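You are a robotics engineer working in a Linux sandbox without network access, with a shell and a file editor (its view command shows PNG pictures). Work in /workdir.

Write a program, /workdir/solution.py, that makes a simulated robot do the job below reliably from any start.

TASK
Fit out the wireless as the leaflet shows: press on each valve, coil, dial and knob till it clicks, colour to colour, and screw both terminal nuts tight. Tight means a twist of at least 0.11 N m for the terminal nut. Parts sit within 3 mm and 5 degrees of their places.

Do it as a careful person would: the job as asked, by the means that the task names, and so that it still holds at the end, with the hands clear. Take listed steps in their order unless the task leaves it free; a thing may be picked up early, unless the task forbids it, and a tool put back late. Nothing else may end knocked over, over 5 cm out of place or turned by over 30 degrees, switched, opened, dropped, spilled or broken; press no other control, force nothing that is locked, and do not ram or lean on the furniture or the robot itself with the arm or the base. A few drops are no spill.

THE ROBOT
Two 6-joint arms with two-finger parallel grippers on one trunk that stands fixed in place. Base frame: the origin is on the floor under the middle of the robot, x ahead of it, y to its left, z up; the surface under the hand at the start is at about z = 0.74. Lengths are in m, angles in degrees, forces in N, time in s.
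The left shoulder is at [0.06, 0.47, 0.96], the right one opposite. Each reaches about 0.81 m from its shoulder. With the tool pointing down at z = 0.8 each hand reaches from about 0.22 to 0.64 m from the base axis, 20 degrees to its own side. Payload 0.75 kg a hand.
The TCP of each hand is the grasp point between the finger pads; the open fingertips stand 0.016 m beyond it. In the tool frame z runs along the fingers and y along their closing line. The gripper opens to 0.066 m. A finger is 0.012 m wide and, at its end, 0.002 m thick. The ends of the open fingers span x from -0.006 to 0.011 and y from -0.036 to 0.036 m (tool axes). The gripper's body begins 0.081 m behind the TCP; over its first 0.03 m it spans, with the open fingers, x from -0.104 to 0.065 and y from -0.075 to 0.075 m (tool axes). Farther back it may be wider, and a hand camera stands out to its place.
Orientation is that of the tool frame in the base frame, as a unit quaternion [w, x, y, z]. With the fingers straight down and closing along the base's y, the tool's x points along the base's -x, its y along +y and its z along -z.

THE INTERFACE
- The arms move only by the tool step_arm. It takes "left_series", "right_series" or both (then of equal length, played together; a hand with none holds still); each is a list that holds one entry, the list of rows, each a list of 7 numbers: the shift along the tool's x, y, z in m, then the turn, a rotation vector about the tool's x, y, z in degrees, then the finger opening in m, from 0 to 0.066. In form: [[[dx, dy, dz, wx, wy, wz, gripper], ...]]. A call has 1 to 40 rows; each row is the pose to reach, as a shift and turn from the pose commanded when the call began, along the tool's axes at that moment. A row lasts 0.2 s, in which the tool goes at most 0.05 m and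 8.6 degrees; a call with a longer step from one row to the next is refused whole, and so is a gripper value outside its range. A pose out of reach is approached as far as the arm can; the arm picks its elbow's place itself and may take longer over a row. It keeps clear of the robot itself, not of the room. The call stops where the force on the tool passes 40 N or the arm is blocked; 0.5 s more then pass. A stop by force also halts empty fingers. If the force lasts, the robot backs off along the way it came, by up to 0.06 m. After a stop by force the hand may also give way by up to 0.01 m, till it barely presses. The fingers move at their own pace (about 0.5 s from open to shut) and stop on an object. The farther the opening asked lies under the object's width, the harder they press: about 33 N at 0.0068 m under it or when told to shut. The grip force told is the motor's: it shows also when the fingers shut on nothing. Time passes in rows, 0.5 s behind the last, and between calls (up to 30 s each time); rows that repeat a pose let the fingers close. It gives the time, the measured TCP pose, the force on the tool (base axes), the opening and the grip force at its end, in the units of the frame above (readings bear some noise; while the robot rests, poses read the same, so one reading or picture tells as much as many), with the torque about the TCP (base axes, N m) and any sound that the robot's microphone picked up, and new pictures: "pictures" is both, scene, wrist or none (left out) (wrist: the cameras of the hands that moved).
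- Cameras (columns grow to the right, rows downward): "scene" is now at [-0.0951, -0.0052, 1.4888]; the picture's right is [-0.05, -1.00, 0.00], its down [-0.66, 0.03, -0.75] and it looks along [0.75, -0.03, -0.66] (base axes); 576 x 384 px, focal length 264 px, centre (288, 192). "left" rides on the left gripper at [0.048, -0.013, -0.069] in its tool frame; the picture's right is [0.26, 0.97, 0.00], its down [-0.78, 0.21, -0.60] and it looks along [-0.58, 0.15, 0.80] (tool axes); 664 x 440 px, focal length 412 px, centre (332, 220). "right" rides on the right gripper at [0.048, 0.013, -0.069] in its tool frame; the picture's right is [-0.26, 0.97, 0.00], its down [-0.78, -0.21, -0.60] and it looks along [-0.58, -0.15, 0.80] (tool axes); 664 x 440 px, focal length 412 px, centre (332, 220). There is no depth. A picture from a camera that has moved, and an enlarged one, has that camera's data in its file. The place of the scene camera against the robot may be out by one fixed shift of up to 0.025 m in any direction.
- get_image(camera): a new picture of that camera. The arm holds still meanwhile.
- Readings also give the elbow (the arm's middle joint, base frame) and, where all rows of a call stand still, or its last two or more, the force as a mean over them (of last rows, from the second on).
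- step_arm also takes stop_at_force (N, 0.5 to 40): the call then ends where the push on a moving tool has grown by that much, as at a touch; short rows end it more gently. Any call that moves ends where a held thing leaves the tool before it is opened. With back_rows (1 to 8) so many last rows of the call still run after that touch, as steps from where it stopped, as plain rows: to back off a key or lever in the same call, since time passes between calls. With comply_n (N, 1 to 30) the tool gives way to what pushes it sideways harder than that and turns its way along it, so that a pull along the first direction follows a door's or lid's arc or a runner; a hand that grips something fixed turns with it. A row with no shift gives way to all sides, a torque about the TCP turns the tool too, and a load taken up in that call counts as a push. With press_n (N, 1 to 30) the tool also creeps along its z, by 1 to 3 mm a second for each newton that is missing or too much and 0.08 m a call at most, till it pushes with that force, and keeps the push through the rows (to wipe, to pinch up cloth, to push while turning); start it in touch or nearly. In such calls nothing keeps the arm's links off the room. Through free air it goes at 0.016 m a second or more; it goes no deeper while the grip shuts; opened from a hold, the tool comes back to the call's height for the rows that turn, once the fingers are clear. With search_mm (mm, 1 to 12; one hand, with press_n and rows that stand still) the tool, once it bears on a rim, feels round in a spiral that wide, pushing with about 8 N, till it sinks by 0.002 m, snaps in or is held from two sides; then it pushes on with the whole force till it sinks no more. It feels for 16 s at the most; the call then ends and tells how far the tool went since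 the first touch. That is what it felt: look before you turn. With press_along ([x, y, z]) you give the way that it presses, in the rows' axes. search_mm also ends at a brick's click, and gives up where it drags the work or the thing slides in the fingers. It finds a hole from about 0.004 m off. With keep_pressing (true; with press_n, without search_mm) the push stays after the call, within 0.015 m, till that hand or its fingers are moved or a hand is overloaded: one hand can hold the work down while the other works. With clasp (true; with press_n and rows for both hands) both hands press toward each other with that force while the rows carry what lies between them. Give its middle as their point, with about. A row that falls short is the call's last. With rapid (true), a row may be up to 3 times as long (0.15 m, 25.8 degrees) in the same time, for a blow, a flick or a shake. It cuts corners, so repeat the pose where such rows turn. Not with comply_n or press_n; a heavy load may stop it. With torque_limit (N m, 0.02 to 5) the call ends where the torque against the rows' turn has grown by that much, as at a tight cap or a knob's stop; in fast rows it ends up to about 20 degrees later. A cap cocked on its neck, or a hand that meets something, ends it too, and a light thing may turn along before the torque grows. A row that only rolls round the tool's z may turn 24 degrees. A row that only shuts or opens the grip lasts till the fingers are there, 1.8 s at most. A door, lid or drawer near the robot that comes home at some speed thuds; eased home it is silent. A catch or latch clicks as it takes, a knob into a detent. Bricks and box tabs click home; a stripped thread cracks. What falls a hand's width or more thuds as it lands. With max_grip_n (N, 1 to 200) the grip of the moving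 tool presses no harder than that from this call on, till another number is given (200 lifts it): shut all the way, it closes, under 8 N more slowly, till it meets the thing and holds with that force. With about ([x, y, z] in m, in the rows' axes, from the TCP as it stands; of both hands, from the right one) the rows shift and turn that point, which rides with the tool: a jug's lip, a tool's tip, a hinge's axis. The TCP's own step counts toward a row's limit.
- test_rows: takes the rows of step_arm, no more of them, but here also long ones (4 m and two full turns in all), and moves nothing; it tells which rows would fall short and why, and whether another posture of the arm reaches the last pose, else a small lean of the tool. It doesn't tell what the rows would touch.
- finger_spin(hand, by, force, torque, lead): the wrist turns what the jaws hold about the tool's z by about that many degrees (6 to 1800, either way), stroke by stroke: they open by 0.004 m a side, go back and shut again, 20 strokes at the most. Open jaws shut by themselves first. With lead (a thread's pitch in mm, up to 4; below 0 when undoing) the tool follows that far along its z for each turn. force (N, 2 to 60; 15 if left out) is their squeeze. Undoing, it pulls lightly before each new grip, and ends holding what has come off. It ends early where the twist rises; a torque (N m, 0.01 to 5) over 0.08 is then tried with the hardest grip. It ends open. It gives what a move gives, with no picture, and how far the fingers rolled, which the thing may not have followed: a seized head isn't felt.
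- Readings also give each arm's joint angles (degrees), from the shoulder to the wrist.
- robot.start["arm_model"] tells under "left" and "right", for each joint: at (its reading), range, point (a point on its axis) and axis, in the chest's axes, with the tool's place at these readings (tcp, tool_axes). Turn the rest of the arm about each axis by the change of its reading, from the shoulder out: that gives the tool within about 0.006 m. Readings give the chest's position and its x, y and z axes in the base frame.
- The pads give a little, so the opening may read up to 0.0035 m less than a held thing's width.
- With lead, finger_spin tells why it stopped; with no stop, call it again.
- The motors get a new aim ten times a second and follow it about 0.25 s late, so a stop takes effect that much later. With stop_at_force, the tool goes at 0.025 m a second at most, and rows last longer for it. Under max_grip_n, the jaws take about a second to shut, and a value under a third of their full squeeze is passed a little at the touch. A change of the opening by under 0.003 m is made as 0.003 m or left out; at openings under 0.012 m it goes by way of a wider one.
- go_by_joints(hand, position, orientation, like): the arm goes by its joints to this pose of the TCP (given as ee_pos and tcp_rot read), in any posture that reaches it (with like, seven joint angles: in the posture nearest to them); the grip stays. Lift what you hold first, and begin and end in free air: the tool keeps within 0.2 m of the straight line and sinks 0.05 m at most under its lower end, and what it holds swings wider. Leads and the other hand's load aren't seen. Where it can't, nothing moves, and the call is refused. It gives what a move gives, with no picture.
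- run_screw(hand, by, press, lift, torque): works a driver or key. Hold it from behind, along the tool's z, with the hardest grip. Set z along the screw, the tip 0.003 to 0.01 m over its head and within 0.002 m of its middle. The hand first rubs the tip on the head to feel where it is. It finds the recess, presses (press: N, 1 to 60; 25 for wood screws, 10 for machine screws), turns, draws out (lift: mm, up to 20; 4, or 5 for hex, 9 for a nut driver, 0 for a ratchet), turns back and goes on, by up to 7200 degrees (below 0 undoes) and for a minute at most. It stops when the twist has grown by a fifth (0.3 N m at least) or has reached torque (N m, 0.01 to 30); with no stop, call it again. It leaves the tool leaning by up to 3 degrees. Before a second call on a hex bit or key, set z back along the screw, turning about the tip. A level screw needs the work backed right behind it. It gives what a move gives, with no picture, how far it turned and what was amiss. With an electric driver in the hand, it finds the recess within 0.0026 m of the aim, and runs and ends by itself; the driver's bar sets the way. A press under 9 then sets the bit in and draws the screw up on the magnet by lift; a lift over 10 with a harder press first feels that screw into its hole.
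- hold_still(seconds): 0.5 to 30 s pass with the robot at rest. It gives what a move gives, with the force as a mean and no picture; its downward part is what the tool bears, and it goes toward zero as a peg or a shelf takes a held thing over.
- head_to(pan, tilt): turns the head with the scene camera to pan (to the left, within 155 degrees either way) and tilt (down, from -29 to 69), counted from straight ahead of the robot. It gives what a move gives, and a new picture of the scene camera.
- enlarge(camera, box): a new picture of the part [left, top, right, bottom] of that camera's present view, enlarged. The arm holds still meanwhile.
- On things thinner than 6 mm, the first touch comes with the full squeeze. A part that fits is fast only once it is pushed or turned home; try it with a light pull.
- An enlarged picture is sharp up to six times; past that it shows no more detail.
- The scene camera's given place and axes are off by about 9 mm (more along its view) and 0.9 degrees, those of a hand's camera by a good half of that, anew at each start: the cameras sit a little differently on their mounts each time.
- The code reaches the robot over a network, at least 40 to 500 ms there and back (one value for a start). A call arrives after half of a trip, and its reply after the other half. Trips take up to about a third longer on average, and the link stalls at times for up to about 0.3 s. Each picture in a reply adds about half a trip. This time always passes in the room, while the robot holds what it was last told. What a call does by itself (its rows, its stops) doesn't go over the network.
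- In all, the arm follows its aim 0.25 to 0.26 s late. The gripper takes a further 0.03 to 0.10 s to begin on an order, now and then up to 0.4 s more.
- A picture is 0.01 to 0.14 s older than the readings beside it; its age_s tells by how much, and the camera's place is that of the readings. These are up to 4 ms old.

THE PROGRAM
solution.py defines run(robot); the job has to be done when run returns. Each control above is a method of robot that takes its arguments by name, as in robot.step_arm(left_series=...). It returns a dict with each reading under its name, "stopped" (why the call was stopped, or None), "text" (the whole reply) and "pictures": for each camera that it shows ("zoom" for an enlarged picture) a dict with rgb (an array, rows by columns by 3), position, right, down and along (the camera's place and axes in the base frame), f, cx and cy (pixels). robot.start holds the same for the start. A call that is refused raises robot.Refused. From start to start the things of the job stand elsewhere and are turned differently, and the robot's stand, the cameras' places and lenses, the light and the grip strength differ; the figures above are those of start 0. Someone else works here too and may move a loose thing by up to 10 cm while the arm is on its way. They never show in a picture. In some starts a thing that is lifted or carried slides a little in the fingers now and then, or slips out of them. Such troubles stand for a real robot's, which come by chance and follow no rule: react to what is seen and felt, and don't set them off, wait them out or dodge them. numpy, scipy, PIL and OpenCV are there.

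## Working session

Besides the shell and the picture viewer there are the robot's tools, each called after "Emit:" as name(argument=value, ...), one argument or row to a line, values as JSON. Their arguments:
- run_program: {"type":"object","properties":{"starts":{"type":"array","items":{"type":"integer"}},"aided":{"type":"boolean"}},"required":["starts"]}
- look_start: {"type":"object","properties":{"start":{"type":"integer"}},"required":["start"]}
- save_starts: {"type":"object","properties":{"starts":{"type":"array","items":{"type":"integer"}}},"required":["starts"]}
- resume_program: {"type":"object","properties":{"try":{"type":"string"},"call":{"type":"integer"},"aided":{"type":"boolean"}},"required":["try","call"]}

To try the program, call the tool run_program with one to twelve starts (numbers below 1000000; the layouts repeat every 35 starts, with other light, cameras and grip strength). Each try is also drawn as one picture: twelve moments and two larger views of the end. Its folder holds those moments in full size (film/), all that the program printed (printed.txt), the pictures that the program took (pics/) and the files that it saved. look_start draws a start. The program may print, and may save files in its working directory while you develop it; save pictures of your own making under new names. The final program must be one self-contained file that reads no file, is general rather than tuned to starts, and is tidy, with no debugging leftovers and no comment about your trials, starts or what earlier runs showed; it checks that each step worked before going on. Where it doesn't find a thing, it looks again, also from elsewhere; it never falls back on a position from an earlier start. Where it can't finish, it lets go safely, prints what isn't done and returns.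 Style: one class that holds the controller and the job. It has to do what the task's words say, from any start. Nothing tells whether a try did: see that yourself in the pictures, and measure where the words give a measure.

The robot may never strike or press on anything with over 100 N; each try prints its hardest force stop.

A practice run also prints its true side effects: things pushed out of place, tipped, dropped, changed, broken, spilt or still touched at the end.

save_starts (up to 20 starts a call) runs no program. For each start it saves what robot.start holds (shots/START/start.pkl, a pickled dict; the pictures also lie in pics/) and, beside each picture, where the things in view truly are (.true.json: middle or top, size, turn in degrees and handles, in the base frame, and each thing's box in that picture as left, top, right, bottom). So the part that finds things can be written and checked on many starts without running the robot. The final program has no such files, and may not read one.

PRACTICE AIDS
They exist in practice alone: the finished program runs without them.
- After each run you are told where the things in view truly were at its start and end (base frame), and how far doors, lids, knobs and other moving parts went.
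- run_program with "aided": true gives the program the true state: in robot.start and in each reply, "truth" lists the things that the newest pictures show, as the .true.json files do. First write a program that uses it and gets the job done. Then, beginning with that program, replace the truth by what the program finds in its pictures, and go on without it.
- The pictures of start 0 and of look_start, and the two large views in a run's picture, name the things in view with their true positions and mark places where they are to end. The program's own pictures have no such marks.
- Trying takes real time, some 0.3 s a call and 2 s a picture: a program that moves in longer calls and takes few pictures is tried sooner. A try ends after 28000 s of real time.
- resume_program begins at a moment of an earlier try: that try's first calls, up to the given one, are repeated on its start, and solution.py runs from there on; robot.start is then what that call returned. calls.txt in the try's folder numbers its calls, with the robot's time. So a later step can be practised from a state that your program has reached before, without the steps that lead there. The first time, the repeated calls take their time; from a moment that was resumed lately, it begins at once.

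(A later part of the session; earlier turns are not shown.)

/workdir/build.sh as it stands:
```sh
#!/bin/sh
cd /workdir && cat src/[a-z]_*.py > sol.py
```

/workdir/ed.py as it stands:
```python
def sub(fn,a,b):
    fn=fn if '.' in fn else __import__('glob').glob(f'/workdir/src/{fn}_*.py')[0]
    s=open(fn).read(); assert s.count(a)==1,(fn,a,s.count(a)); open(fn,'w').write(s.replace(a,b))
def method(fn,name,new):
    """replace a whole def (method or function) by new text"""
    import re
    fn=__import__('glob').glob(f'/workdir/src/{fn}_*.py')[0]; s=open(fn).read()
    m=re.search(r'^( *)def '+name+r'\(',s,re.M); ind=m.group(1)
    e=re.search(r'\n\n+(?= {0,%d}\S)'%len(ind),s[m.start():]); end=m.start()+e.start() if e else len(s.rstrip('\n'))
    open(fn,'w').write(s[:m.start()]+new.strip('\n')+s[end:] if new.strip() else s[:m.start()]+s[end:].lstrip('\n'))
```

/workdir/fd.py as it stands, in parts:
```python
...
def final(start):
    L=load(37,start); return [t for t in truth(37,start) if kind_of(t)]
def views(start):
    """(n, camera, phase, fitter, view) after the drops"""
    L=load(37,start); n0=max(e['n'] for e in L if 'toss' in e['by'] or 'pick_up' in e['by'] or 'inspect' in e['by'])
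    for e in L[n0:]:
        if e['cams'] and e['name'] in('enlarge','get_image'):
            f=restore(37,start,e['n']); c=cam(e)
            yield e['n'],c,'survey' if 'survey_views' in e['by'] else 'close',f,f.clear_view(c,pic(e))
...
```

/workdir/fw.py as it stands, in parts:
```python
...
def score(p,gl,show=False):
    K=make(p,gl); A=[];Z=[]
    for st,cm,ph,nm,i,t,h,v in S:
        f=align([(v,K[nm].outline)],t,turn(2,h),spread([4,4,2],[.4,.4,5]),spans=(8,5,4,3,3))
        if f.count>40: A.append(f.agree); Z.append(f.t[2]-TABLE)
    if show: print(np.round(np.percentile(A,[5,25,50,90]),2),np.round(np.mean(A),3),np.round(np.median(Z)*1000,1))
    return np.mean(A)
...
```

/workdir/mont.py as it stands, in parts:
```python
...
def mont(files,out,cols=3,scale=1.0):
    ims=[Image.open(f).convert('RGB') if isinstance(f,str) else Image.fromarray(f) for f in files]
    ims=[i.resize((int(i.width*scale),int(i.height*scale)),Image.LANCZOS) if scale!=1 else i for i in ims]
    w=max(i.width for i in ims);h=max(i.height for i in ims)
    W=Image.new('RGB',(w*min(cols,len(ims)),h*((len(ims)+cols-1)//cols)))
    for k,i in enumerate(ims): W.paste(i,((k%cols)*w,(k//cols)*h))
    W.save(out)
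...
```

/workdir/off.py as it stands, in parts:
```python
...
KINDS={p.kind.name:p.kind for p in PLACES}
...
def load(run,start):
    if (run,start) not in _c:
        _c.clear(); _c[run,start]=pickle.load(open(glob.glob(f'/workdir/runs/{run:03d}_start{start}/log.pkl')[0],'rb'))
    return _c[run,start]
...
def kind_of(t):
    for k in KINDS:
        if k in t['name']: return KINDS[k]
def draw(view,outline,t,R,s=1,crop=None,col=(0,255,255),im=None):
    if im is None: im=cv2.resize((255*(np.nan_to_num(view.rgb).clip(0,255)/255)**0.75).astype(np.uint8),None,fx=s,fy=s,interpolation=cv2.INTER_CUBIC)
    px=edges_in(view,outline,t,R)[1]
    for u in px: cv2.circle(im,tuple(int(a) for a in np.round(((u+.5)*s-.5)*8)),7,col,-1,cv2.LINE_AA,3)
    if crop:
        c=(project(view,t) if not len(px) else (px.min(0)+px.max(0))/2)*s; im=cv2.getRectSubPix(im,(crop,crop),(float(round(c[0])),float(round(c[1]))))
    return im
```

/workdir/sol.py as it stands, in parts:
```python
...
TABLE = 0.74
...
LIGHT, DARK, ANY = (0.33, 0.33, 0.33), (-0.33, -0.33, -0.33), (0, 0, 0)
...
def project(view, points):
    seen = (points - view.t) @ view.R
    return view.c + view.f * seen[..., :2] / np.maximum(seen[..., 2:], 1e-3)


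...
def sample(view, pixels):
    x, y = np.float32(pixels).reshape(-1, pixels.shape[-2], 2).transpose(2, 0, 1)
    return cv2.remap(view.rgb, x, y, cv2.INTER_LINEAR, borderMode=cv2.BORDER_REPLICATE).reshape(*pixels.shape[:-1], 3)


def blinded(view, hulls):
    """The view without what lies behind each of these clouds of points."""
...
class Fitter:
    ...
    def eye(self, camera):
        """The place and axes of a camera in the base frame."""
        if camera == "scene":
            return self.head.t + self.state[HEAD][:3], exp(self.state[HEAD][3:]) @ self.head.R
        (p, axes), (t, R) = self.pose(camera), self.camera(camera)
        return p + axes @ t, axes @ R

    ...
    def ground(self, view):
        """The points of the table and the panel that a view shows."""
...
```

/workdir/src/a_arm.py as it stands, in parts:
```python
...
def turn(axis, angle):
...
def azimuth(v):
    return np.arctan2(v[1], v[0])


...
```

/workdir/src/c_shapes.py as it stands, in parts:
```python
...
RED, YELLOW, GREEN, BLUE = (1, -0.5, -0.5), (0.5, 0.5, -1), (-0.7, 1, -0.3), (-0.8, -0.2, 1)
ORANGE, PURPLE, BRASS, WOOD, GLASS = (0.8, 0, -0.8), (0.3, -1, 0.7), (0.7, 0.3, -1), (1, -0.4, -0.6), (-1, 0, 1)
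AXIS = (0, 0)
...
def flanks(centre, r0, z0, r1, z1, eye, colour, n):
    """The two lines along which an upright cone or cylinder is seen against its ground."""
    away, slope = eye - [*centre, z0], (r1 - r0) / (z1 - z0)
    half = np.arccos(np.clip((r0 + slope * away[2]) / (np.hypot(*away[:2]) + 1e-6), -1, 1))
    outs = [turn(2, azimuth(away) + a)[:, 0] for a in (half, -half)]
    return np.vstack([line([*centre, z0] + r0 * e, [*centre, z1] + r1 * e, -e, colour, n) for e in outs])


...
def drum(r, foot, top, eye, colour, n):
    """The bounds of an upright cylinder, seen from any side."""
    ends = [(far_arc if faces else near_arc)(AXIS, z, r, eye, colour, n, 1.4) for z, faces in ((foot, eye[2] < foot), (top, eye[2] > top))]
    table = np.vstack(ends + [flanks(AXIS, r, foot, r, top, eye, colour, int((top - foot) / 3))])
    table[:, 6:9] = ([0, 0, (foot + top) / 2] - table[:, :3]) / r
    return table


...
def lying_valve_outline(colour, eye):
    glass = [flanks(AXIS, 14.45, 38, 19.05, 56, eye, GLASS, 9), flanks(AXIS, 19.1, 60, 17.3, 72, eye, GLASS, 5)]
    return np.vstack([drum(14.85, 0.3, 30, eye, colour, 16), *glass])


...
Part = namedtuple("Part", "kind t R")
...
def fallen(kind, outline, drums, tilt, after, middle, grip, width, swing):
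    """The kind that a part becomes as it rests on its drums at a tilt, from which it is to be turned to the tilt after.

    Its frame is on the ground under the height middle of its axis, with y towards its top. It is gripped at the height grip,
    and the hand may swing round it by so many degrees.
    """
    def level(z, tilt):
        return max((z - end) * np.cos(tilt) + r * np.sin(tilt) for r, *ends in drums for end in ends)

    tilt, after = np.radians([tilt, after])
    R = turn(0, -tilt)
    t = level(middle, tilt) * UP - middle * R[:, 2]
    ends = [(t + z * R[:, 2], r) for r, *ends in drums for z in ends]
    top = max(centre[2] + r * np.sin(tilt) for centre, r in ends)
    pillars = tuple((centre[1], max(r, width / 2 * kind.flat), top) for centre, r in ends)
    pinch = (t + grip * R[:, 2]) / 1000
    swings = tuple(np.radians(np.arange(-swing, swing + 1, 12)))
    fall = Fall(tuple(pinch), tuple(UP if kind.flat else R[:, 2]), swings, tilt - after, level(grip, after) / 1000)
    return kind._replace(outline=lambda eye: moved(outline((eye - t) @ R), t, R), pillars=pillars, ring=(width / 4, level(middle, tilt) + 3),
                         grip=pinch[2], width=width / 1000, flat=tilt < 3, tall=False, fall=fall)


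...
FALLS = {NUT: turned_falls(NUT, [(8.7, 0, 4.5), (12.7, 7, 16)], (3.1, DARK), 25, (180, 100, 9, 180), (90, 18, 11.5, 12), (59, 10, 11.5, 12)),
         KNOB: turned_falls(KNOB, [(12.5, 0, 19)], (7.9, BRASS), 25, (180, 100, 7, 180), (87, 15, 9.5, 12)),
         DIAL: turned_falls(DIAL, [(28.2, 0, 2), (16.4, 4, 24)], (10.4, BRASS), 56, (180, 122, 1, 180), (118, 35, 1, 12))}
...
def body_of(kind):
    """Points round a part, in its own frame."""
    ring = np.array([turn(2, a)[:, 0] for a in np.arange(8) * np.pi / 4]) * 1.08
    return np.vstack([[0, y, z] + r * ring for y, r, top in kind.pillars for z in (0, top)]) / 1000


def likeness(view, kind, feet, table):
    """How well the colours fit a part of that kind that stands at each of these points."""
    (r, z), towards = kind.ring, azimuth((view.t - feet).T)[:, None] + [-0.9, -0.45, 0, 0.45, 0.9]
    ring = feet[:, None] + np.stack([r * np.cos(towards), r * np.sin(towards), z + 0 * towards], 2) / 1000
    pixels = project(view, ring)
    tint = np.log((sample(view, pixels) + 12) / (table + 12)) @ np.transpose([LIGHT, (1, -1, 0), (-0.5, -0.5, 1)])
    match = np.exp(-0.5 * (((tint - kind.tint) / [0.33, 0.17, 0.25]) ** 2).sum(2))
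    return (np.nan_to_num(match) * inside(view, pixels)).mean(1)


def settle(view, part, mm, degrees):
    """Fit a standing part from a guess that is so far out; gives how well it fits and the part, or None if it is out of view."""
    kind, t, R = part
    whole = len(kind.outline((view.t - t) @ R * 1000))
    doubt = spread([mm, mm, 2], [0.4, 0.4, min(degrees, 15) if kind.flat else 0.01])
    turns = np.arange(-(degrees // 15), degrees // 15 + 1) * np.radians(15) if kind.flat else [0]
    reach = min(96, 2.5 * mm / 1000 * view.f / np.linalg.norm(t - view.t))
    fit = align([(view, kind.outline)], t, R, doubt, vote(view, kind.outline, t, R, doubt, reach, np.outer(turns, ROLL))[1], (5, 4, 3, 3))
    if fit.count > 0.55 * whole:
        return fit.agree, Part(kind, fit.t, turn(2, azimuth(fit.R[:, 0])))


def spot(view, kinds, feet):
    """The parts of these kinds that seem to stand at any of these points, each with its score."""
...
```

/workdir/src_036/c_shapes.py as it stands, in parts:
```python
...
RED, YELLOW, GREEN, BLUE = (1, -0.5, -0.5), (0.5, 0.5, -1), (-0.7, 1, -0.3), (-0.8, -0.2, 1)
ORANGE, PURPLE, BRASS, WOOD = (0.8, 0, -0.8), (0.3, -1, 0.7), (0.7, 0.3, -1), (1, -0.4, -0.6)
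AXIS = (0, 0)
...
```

```bash
cd /workdir; python - <<'E'
from ed import *
sub('c','''    glass = [flanks(AXIS, 14.45, 38, 19.05, 56, eye, GLASS, 9), flanks(AXIS, 19.1, 60, 17.3, 72, eye, GLASS, 5)]
    return np.vstack([drum(14.85, 0.3, 30, eye, colour, 16), *glass])''','''    glass = [flanks(AXIS, 13.9, 38, 18.7, 56, eye, ANY, 9), flanks(AXIS, 19.1, 60, 17.4, 72, eye, ANY, 5)]
    return np.vstack([drum(14.55, 0.3, 29, eye, colour, 16), *glass])''')
sub('c','''ORANGE, PURPLE, BRASS, WOOD, GLASS = (0.8, 0, -0.8), (0.3, -1, 0.7), (0.7, 0.3, -1), (1, -0.4, -0.6), (-1, 0, 1)''','''ORANGE, PURPLE, BRASS, WOOD = (0.8, 0, -0.8), (0.3, -1, 0.7), (0.7, 0.3, -1), (1, -0.4, -0.6)''')
sub('c','''    turns = np.arange(-(degrees // 15), degrees // 15 + 1) * np.radians(15) if kind.flat else [0]''','''    turns = np.radians(np.arange(-degrees, degrees + 1, 15 if degrees > 15 else 5)) if kind.flat else [0]''')
sub('c','''ring=(width / 4, level(middle, tilt) + 3),
                         grip=pinch[2], width=width / 1000, flat=tilt < 3, tall=False, fall=fall)''','''ring=(width / 4, level(middle, tilt) + 3),
                         tint=(kind.tint[0] / 2, kind.tint[1], kind.tint[2] + 0.12), grip=pinch[2], width=width / 1000, flat=tilt < 3, tall=False, fall=fall)''')
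sub('c','''/ [0.33, 0.17, 0.25]) ** 2)''','''/ [0.5 if kind.fall else 0.33, 0.17, 0.25]) ** 2)''')
open('src/c_shapes.py','a').write('''

def spot_fallen(views, kind, known):
    """The fallen part of a kind that is best borne out by all the views and their ground, clear of the known parts; or None."""
    best, tried = (0.55, None), []
    for view, feet in views:
        for _, guess in spot(view, FALLS[kind], feet):
            if all(np.linalg.norm(guess.t - part.t) > 0.02 for part in known) and not any(
                    part.kind is guess.kind and np.linalg.norm(guess.t - part.t) < 0.008 and guess.R[:, 0] @ part.R[:, 0] > 0.98 for part in tried):
                tried.append(guess)
                seen = [agree for agree, _ in filter(None, (settle(other, guess, 4, 5) for other, _ in views))]
                best = max(best, (sum(seen) / (len(seen) + 0.3), guess), key=lambda scored: scored[0])
    return best
''')
E
./build.sh; python fe.py | cut -c1-50
cat > fs.py <<'E'
from fd import *
import sys
LAB=pickle.load(open('LAB.pkl','rb'))
for st in map(int,sys.argv[1:]):
    V=[(v,f.ground(v)) for n,cm,ph,f,v in views(st) if ph=='survey']; T=final(st)
    known=[Part(kind_of(t),np.r_[t['centre'][:2],TABLE],np.eye(3)) for t in T if t['tilt']<5]
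    for kind in FALLS:
        t0=time.time(); s,p=spot_fallen(V,kind,known); labs=[l for l in LAB.get(st,[]) if l[0]==kind.name]; x=''
        if p is not None:
            x='pose %d'%FALLS[kind].index(p.kind)
            if labs:
                l=min(labs,key=lambda l:np.linalg.norm(l[2]-p.t)); x+=' (%d) off %.0f turn %.0f'%(l[1],np.linalg.norm(l[2]-p.t)*1000,np.degrees(azimuth(turn(2,-l[3])@p.R[:,0]))*p.kind.flat)
            else: x+=' FALSE at %s'%np.round(p.t*1000)
        tl=[t['tilt'] for t in T if kind_of(t) is kind and t['tilt']>5]
        if p is not None or tl: print(st,kind.name,tl,'%.2f'%s,x,'%.0fs'%(time.time()-t0),flush=True)
E
(python fs.py 0 1 2 3 > o1.txt &  python fs.py 4 5 6 7 > o2.txt; wait); cat o1.txt o2.txt
```

```text
blue valve87 58 agree [0.56 0.7  0.8 ] tint [-0.26
dial118 6 agree [0.77 0.82 0.85] tint [-0.83  0.31
dial180 11 agree [0.75 0.8  0.81] tint [-0.4   0.1
green valve87 59 agree [0.57 0.73 0.82] tint [-0.3
knob180 6 agree [0.71 0.75 0.81] tint [ 0.35 -0.18
knob87 35 agree [0.69 0.79 0.84] tint [ 0.35 -0.16
orange coil90 36 agree [0.6  0.74 0.81] tint [-0.1
orange coil91 7 agree [0.73 0.78 0.8 ] tint [-0.14
purple coil90 21 agree [0.66 0.73 0.77] tint [-0.1
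red valve87 47 agree [0.6  0.69 0.79] tint [-0.35 
terminal nut180 4 agree [0.7  0.7  0.74] tint [-0.
yellow valve87 84 agree [0.48 0.68 0.79] tint [-0.
0 terminal nut [] 0.64 pose 0 FALSE at [292. 240. 739.] 7s
0 knob [] 0.59 pose 1 FALSE at [ 596. -403.  740.] 8s
0 red valve [87] 0.60 pose 0 (0) off 2 turn -1 1s
0 yellow valve [87] 0.69 pose 0 (0) off 3 turn -3 1s
0 green valve [87] 0.75 pose 0 (0) off 2 turn 1 1s
0 blue valve [87] 0.64 pose 0 (0) off 1 turn -0 2s
1 orange coil [90] 0.60 pose 0 (0) off 9 turn -2 3s
1 red valve [87] 0.64 pose 0 (0) off 2 turn -1 1s
1 yellow valve [87] 0.69 pose 0 (0) off 4 turn -1 1s
1 green valve [87] 0.65 pose 0 (0) off 1 turn -0 1s
1 blue valve [87] 0.69 pose 0 (0) off 6 turn -0 2s
2 knob [180, 87] 0.73 pose 0 (0) off 1 turn -0 8s
2 dial [180] 0.75 pose 0 (0) off 6 turn -0 7s
2 purple coil [90] 0.69 pose 0 (0) off 1 turn 1 2s
2 orange coil [90] 0.74 pose 0 (0) off 1 turn 0 3s
2 red valve [87] 0.69 pose 0 (0) off 2 turn 1 1s
2 yellow valve [87] 0.62 pose 0 (0) off 1 turn 0 1s
2 green valve [87] 0.76 pose 0 (0) off 6 turn -0 1s
2 blue valve [87] 0.69 pose 0 (0) off 6 turn -1 3s
3 knob [87] 0.55  8s
3 purple coil [90] 0.62 pose 0 (0) off 1 turn -0 1s
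3 orange coil [91] 0.73 pose 0 (0) off 6 turn -1 3s
3 red valve [87] 0.73 pose 0 (0) off 3 turn 1 1s
3 yellow valve [87] 0.73 pose 0 (0) off 3 turn -4 1s
3 green valve [87] 0.55  1s
3 blue valve [87] 0.63 pose 0 (0) off 3 turn -1 2s
4 knob [87] 0.55  9s
4 dial [164, 170] 0.57 pose 0 FALSE at [513. 346. 737.] 8s
4 purple coil [90] 0.66 pose 0 (0) off 4 turn 1 1s
4 orange coil [101] 0.55  2s
4 yellow valve [87] 0.69 pose 0 (0) off 2 turn 1 1s
4 blue valve [87] 0.74 pose 0 (0) off 3 turn -0 3s
5 terminal nut [10] 0.70 pose 0 FALSE at [350.  91. 739.] 7s
5 knob [87] 0.72 pose 1 (1) off 552 turn 139 9s
5 purple coil [117] 0.55  1s
5 red valve [87] 0.69 pose 0 (0) off 1 turn 1 1s
5 yellow valve [87] 0.71 pose 0 (0) off 1 turn -3 1s
5 green valve [87] 0.64 pose 0 (0) off 1 turn 0 1s
6 terminal nut [180] 0.61 pose 0 (0) off 1 turn -0 3s
6 knob [87] 0.79 pose 1 (1) off 1 turn -0 8s
6 dial [118] 0.78 pose 1 (1) off 1 turn 0 7s
6 purple coil [90] 0.70 pose 0 (0) off 3 turn -2 1s
6 orange coil [90] 0.55  1s
6 red valve [87] 0.55  1s
6 yellow valve [87] 0.58 pose 0 (0) off 2 turn 1 1s
6 green valve [87] 0.75 pose 0 (0) off 4 turn 0 1s
6 blue valve [87] 0.76 pose 0 (0) off 4 turn -0 3s
7 knob [87] 0.74 pose 1 (1) off 3 turn -9 9s
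7 purple coil [87] 0.74 pose 0 FALSE at [595. 331. 739.] 2s
7 orange coil [90] 0.68 pose 0 (0) off 6 turn -1 2s
7 red valve [87] 0.70 pose 0 (0) off 2 turn -0 1s
7 yellow valve [87] 0.63 pose 0 (0) off 1 turn 0 1s
7 green valve [87] 0.69 pose 0 (0) off 1 turn 1 1s
7 blue valve [87] 0.63 pose 0 (0) off 4 turn -1 1s
```

```bash
cd /workdir; cat > fx.py <<'E'
from fd import *
LAB=pickle.load(open('LAB.pkl','rb'))
np.set_printoptions(precision=2)
ims=[]
for st,name in ((3,'green valve'),(4,'knob'),(6,'red valve'),(5,'knob'),(6,'terminal nut'),(1,'orange coil')):
    V=[(v,f.ground(v),cm) for n,cm,ph,f,v in views(st) if ph=='survey']
    l=[l for l in LAB[st] if l[0]==name][0]; kind=FALLS[KINDS[name]][l[1]]; p=Part(kind,l[2],turn(2,l[3])); row=[]
    print(st,name,np.round(p.t*1000))
    for v,g,cm in V:
        r=settle(v,p,4,5)
        if r:
            table=np.nanmedian(sample(v, project(v, g[g[:, 2] == g[:, 2].min()][::40])), axis=0)
            sp=spot(v,[kind],g)
            print('  ',cm,'agree %.2f like %.2f'%(r[0],likeness(v,kind,r[1].t[None],table)[0]),'ground %.0f'%(np.linalg.norm(g-p.t,axis=1).min()*1000),[(round(float(a),2),int(np.linalg.norm(q.t-p.t)*1000),int(np.degrees(azimuth(p.R.T@q.R[:,0])))) for a,q in sp])
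            sc=v.f/np.linalg.norm(v.t-p.t); row.append(draw(v,kind.outline,r[1].t,r[1].R,s=160/(sc*0.13),crop=160))
    ims+=(row+[np.zeros((160,160,3),np.uint8)]*8)[:8]
mont(ims,'v/a.png',8)
E
python fx.py
```

```text
3 green valve [ 522. -287.  740.]
   scene agree 0.65 like 0.34 ground 1 [(0.7, 0, 0), (0.7, 2, 0), (0.7, 1, 0)]
   scene agree 0.61 like 0.36 ground 0 []
   right agree 0.68 like 0.67 ground 1 [(0.78, 0, -2), (0.78, 0, -2)]
   right agree 0.62 like 0.35 ground 1 []
   right agree 0.57 like 0.65 ground 2 []
   right agree 0.32 like 0.01 ground 1 []
4 knob [ 348. -315.  739.]
   scene agree 0.69 like 0.84 ground 2 [(0.77, 607, 161), (0.77, 607, 161), (0.77, 610, 160), (0.74, 704, 169)]
   scene agree 0.77 like 0.79 ground 1 [(0.77, 99, 107)]
   right agree 0.70 like 0.61 ground 1 [(0.83, 287, -119)]
6 red valve [ 568. -430.  741.]
   scene agree 0.18 like 0.01 ground 3 []
   scene agree 0.13 like 0.04 ground 3 []
   right agree 0.14 like 0.28 ground 1 []
5 knob [450. 208. 740.]
   scene agree 0.74 like 0.68 ground 2 []
   scene agree 0.76 like 0.70 ground 1 [(0.86, 1, 0)]
   left agree 0.83 like 0.86 ground 1 []
   left agree 0.77 like 0.78 ground 1 []
6 terminal nut [361. 384. 739.]
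   scene agree 0.70 like 0.54 ground 2 [(0.78, 0, -89)]
   left agree 0.71 like 0.45 ground 1 [(0.77, 2, -90)]
1 orange coil [588. 183. 738.]
   scene agree 0.62 like 0.95 ground 3 [(0.79, 3, -88)]
   scene agree 0.61 like 0.94 ground 2 [(0.78, 4, -88), (0.78, 3, -88)]
   left agree 0.81 like 0.93 ground 2 [(0.95, 3, 0), (0.95, 3, 0), (0.95, 4, 0), (0.95, 3, 0), (0.95, 4, 0), (0.95, 3, 0), (0.95, 3, 0)]
   left agree 0.73 like 0.90 ground 2 [(0.85, 1, -13), (0.79, 1, -35), (0.79, 1, -35)]
   left agree 0.72 like 0.82 ground 2 [(0.85, 6, -2), (0.85, 6, -2), (0.84, 5, -2), (0.85, 9, -2), (0.85, 7, -2), (0.85, 7, -2), (0.85, 8, -2), (0.82, 7, -12)]
   right agree 0.31 like 0.00 ground 4 []
```

View /workdir/v/a.png

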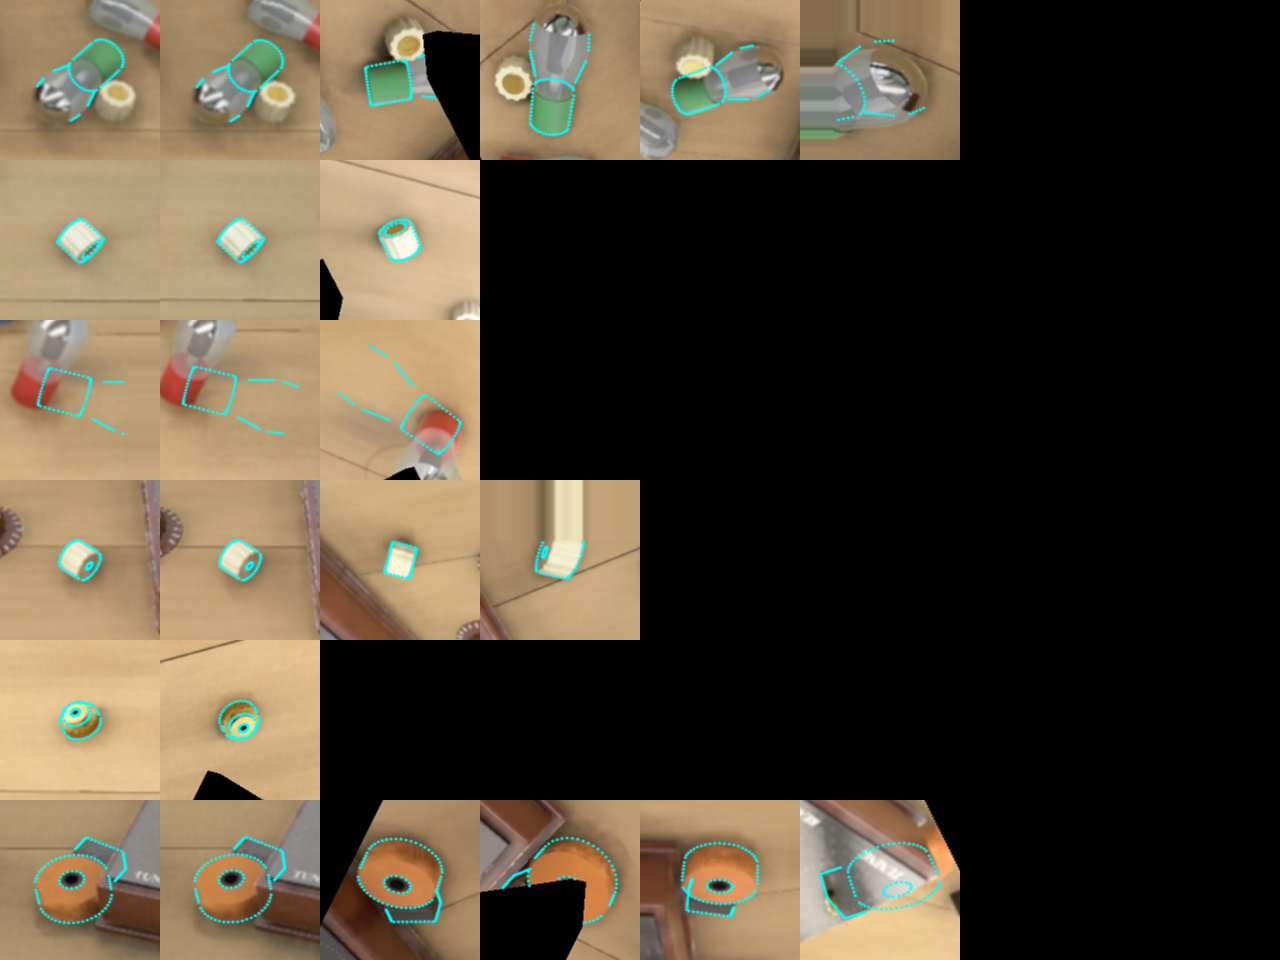

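```bash
cd /workdir; python - <<'E'
from ed import *
method('c','spot','''
def spot(view, kinds, feet, least=0.63):
    """The parts of these kinds that seem to rest at any of these points, each with its score."""
    table, found = np.nanmedian(sample(view, project(view, feet[feet[:, 2] == feet[:, 2].min()][::40])), axis=0), []
    for kind in kinds:
        match = np.concatenate([likeness(view, kind, chunk, table) for chunk in np.array_split(feet, 4)])
        headings = np.arange(6) * np.pi / 3 if kind.fall and kind.flat else [-np.pi / 2]
        for _ in range(25):
            t = feet[match.argmax()]
            if match.max() < 0.35:
                break
            match[np.linalg.norm(feet - t, axis=1) < 0.02] = 0
            for heading in headings:
                agree, part = settle(view, Part(kind, t, turn(2, heading)), 8, 30 if kind.fall else 90) or (0, None)
                if agree > least and (alike := likeness(view, kind, part.t[None], table)[0]) > 0.2:
                    found.append((agree + 0.15 * alike, part))
    return found
''')
method('c','spot_fallen','''
def spot_fallen(views, kind):
    """The fallen part of a kind that is best borne out by some views, each with its ground; None if there is none."""
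    guesses = sorted((guess for view, feet in views for guess in spot(view, FALLS[kind], feet, 0.56)), key=lambda guess: -guess[0])
    scored = []
    for _, guess in guesses:
        if len(scored) < 30 and not any(part.kind is guess.kind and np.linalg.norm(guess.t - part.t) < 0.008
                                        and guess.R[:, 0] @ part.R[:, 0] > 0.98 for _, part in scored):
            seen = sorted(agree for agree, _ in filter(None, (settle(view, guess, 4, 5) for view, _ in views)))[-4:]
            scored.append(((sum(seen) + 0.4) / (len(seen) + 1), guess))
    return sorted(scored, key=lambda scored: -scored[0])
''')
E
./build.sh
cat > fs.py <<'E'
from fd import *
import sys
LAB=pickle.load(open('LAB.pkl','rb'))
for st in map(int,sys.argv[1:]):
    T=final(st)
    known=[Part(kind_of(t),np.r_[t['centre'][:2],TABLE],turn(2,np.radians(t['yaw']))) for t in T if t['tilt']<5]
    V=[(blinded(v,[t+body_of(k)@R.T for k,t,R in known]),f.ground(v)) for n,cm,ph,f,v in views(st) if ph=='survey']
    for kind in FALLS:
        t0=time.time(); S=spot_fallen(V,kind); labs=[l for l in LAB.get(st,[]) if l[0]==kind.name]; x=''
        for s,p in S[:3]:
            if s<0.5: break
            x+=' | %.2f p%d'%(s,FALLS[kind].index(p.kind))
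            l=min(labs,key=lambda l:np.linalg.norm(l[2]-p.t),default=None)
            if l and np.linalg.norm(l[2]-p.t)<0.03: x+='(%d) %.0fmm %.0f°'%(l[1],np.linalg.norm(l[2]-p.t)*1000,np.degrees(azimuth(turn(2,-l[3])@p.R[:,0]))*p.kind.flat)
            else: x+=' X%s'%np.int32(p.t[:2]*1000)
        tl=[t['tilt'] for t in T if kind_of(t) is kind and t['tilt']>5]
        if x or tl: print(st,kind.name,tl,x,'%.0fs'%(time.time()-t0),flush=True)
E
(python fs.py 0 1 2 3 > o1.txt &  python fs.py 4 5 6 7 > o2.txt; wait); cat o1.txt o2.txt
```

```text
0 terminal nut []  | 0.59 p2 X[694 101] | 0.58 p0 X[293 238] | 0.57 p2 X[686 103] 7s
0 knob []  | 0.59 p1 X[ 597 -404] | 0.58 p1 X[735 -67] | 0.57 p1 X[783 145] 15s
0 red valve [87]  | 0.59 p0(0) 2mm -1° 1s
0 yellow valve [87]  | 0.67 p0(0) 4mm -4° | 0.60 p0(0) 3mm -173° 1s
0 green valve [87]  | 0.73 p0(0) 3mm 2° | 0.57 p0(0) 6mm 173° 2s
0 blue valve [87]  | 0.63 p0(0) 8mm -2° | 0.52 p0 X[901 372] 3s
1 terminal nut []  | 0.59 p2 X[676  89] | 0.59 p2 X[694  80] | 0.58 p2 X[690  81] 10s
1 knob []  | 0.57 p1 X[786 145] | 0.57 p1 X[ 609 -207] | 0.55 p1 X[655 -72] 14s
1 dial []  | 0.54 p0 X[568 187] 9s
1 orange coil [90]  | 0.66 p0(0) 9mm -2° | 0.66 p0(0) 4mm -1° | 0.65 p0(0) 1mm -14° 6s
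1 red valve [87]  | 0.63 p0(0) 2mm -0° 1s
1 yellow valve [87]  | 0.70 p0(0) 3mm 1° | 0.60 p0(0) 6mm -177° 1s
1 green valve [87]  | 0.64 p0(0) 7mm 3° | 0.64 p0(0) 4mm -1° 2s
1 blue valve [87]  | 0.68 p0(0) 4mm -1° | 0.53 p0(0) 10mm -171° 3s
2 terminal nut []  | 0.56 p2 X[605  90] | 0.54 p1 X[606  89] | 0.53 p1 X[594 100] 9s
2 knob [180, 87]  | 0.70 p0(0) 1mm -0° | 0.64 p1 X[732   1] | 0.64 p1 X[726  -4] 15s
2 dial [180]  | 0.73 p0(0) 7mm -0° | 0.73 p0(0) 2mm -0° | 0.59 p1 X[392  31] 11s
2 purple coil [90]  | 0.68 p0(0) 3mm -0° | 0.55 p0(0) 1mm -21° | 0.55 p0(0) 3mm -49° 4s
2 orange coil [90]  | 0.74 p0(0) 4mm 0° | 0.69 p0(0) 2mm -15° | 0.63 p0(0) 5mm 153° 6s
2 red valve [87]  | 0.67 p0(0) 1mm 0° 1s
2 yellow valve [87]  | 0.62 p0(0) 1mm -0° 1s
2 green valve [87]  | 0.74 p0(0) 6mm -0° | 0.73 p0(0) 3mm 0° | 0.58 p0(0) 1mm -179° 2s
2 blue valve [87]  | 0.67 p0(0) 6mm -2° | 0.52 p0(0) 4mm 13° | 0.52 p0(0) 4mm 174° 5s
3 terminal nut []  | 0.56 p1 X[622 123] | 0.51 p2 X[ 642 -350] 9s
3 knob [87]  | 0.61 p1 X[767 -10] | 0.60 p1 X[815  21] | 0.60 p0 X[644  24] 15s
3 purple coil [90]  | 0.61 p0(0) 4mm 0° | 0.51 p0(0) 4mm -28° 2s
3 orange coil [91]  | 0.72 p0(0) 7mm 1° | 0.71 p0(0) 2mm -1° | 0.66 p0(0) 2mm -55° 5s
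3 red valve [87]  | 0.71 p0(0) 6mm 1° | 0.53 p0(0) 3mm 176° 1s
3 yellow valve [87]  | 0.72 p0(0) 12mm 1° | 0.71 p0(0) 5mm -5° | 0.58 p0(0) 1mm -17° 2s
3 green valve [87]  | 0.60 p0(0) 1mm -3° 2s
3 blue valve [87]  | 0.61 p0(0) 1mm -1° 4s
4 terminal nut []  | 0.61 p1 X[584 134] | 0.56 p2 X[590 127] | 0.55 p2 X[575 124] 8s
4 knob [87]  | 0.63 p1(1) 1mm 5° | 0.59 p1 X[734 157] | 0.59 p1 X[724 156] 15s
4 dial [164, 170]  | 0.57 p0 X[512 343] | 0.56 p1 X[426 -56] | 0.52 p0 X[525 252] 13s
4 purple coil [90]  | 0.65 p0(0) 4mm 2° | 0.65 p0(0) 8mm 3° | 0.57 p0(0) 2mm -32° 2s
4 orange coil [101]  3s
4 yellow valve [87]  | 0.72 p0(0) 5mm 1° | 0.54 p0(0) 2mm 177° 1s
4 blue valve [87]  | 0.71 p0(0) 3mm -0° | 0.60 p0(0) 3mm 164° | 0.59 p0(0) 3mm -180° 6s
5 terminal nut [10]  | 0.67 p0 X[350  90] | 0.64 p2 X[344  88] | 0.63 p1 X[ 591 -325] 5s
5 knob [87]  | 0.70 p1(1) 1mm 2° | 0.70 p1 X[ 590 -325] | 0.62 p1 X[736  76] 14s
5 dial []  | 0.50 p1 X[408 -56] 6s
5 purple coil [117]  2s
5 red valve [87]  | 0.67 p0(0) 1mm -0° 1s
5 yellow valve [87]  | 0.71 p0(0) 2mm -1° | 0.57 p0(0) 8mm -173° | 0.57 p0(0) 2mm 175° 2s
5 green valve [87]  | 0.65 p0(0) 5mm 0° 2s
6 terminal nut [180]  | 0.60 p0(0) 1mm -0° | 0.60 p2(0) 8mm 154° | 0.60 p2(0) 5mm 141° 5s
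6 knob [87]  | 0.76 p1(1) 1mm -1° | 0.69 p1(1) 3mm 180° | 0.59 p1 X[ 641 -324] 15s
6 dial [118]  | 0.75 p1(1) 4mm -0° | 0.75 p1(1) 6mm -19° | 0.62 p1(1) 9mm -38° 10s
6 purple coil [90]  | 0.68 p0(0) 1mm 0° | 0.66 p0(0) 4mm 23° | 0.58 p0(0) 4mm -27° 3s
6 orange coil [90]  1s
6 red valve [87]  | 0.51 p0(0) 21mm 51° 1s
6 yellow valve [87]  | 0.65 p0(0) 3mm -0° 1s
6 green valve [87]  | 0.73 p0(0) 6mm 0° | 0.67 p0(0) 7mm 14° | 0.59 p0(0) 5mm 178° 2s
6 blue valve [87]  | 0.74 p0(0) 8mm -9° | 0.73 p0(0) 4mm -0° | 0.73 p0(0) 14mm 0° 6s
7 terminal nut []  | 0.60 p1 X[610 134] | 0.54 p2 X[713 356] | 0.54 p1 X[609 129] 8s
7 knob [87]  | 0.72 p1(1) 2mm -3° | 0.66 p1 X[786 105] | 0.66 p1 X[788 105] 16s
7 dial []  | 0.52 p0 X[693 349] 8s
7 purple coil [87]  | 0.70 p0 X[595 330] | 0.70 p0 X[597 328] | 0.60 p0 X[597 327] 3s
7 orange coil [90]  | 0.66 p0(0) 4mm 0° | 0.66 p0(0) 2mm 17° | 0.58 p0(0) 1mm -133° 3s
7 red valve [87]  | 0.67 p0(0) 4mm -0° | 0.58 p0(0) 5mm -171° | 0.53 p0(0) 3mm 168° 1s
7 yellow valve [87]  | 0.63 p0(0) 9mm -3° | 0.63 p0(0) 1mm 0° | 0.55 p0(0) 2mm 176° 1s
7 green valve [87]  | 0.67 p0(0) 2mm 0° | 0.51 p0(0) 4mm -180° 2s
7 blue valve [87]  | 0.62 p0(0) 1mm -1° 2s
```

```bash
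cd /workdir; cat > fu.py <<'E'
"""upright detections in the drop runs: single-view score and multi-view score"""
from fd import *
import sys
for st in map(int,sys.argv[1:]):
    T=final(st); V=[(v,f.ground(v),cm) for n,cm,ph,f,v in views(st) if ph=='survey']
    found=[(a,p,cm) for v,g,cm in V for a,p in spot(v,list(FALLS),g)]; done=[]; tr=[]
    for a,p,cm in sorted(found,key=lambda x:-x[0]):
        if any(q.kind is p.kind and np.linalg.norm(q.t-p.t)<0.02 for q in done): continue
        done.append(p); t=min(T,key=lambda t:np.linalg.norm(t['centre'][:2]-p.t[:2])); d=np.linalg.norm(t['centre'][:2]-p.t[:2])
        seen=sorted(a for a,_ in filter(None,(settle(v,p,4,5) for v,_,_ in V)))[-4:]; m=(sum(seen)+0.4)/(len(seen)+1)
        if kind_of(t) is p.kind and t['tilt']<5 and d<0.015: tr.append(round(m,2))
        else: print(st,'FALSE',p.kind.name,cm,'%.2f multi %.2f'%(a,m),np.int32(p.t*1000),'nearest',t['name'],t['tilt'],int(d*1000))
    print(st,'true',sorted(map(float,tr)),'of',sum(t['tilt']<5 for t in T))
E
(python fu.py 0 1 2 3 > o1.txt &  python fu.py 4 5 6 7 > o2.txt; wait); cat o1.txt o2.txt
```

```text
0 FALSE terminal nut scene 0.75 multi 0.54 [288 237 739] nearest terminal nut 0 37
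0 true [0.62, 0.63, 0.66, 0.66, 0.67, 0.67, 0.68, 0.69, 0.73] of 10
1 true [0.57, 0.57, 0.66, 0.67, 0.68, 0.68, 0.69, 0.7, 0.73] of 9
2 true [0.63, 0.65, 0.68, 0.72, 0.73] of 5
3 true [0.64, 0.66, 0.66, 0.66, 0.67, 0.67, 0.73] of 7
4 true [0.63, 0.65, 0.67, 0.69, 0.69, 0.69, 0.7] of 7
5 FALSE purple coil scene 0.80 multi 0.52 [760 344 737] nearest purple coil 117 26
5 FALSE terminal nut scene 0.79 multi 0.59 [346  89 739] nearest terminal nut 10 133
5 true [0.66, 0.67, 0.69, 0.7, 0.71, 0.72, 0.73] of 8
6 FALSE red valve right 0.93 multi 0.71 [ 577 -411  738] nearest red valve 87 50
6 FALSE blue valve scene 0.78 multi 0.49 [ 669 -405  739] nearest blue valve 87 21
6 FALSE green valve scene 0.75 multi 0.49 [ 595 -313  739] nearest green valve 87 21
6 true [0.66, 0.69, 0.69, 0.72, 0.72] of 5
7 true [0.52, 0.65, 0.66, 0.69, 0.69, 0.69, 0.7] of 7
```

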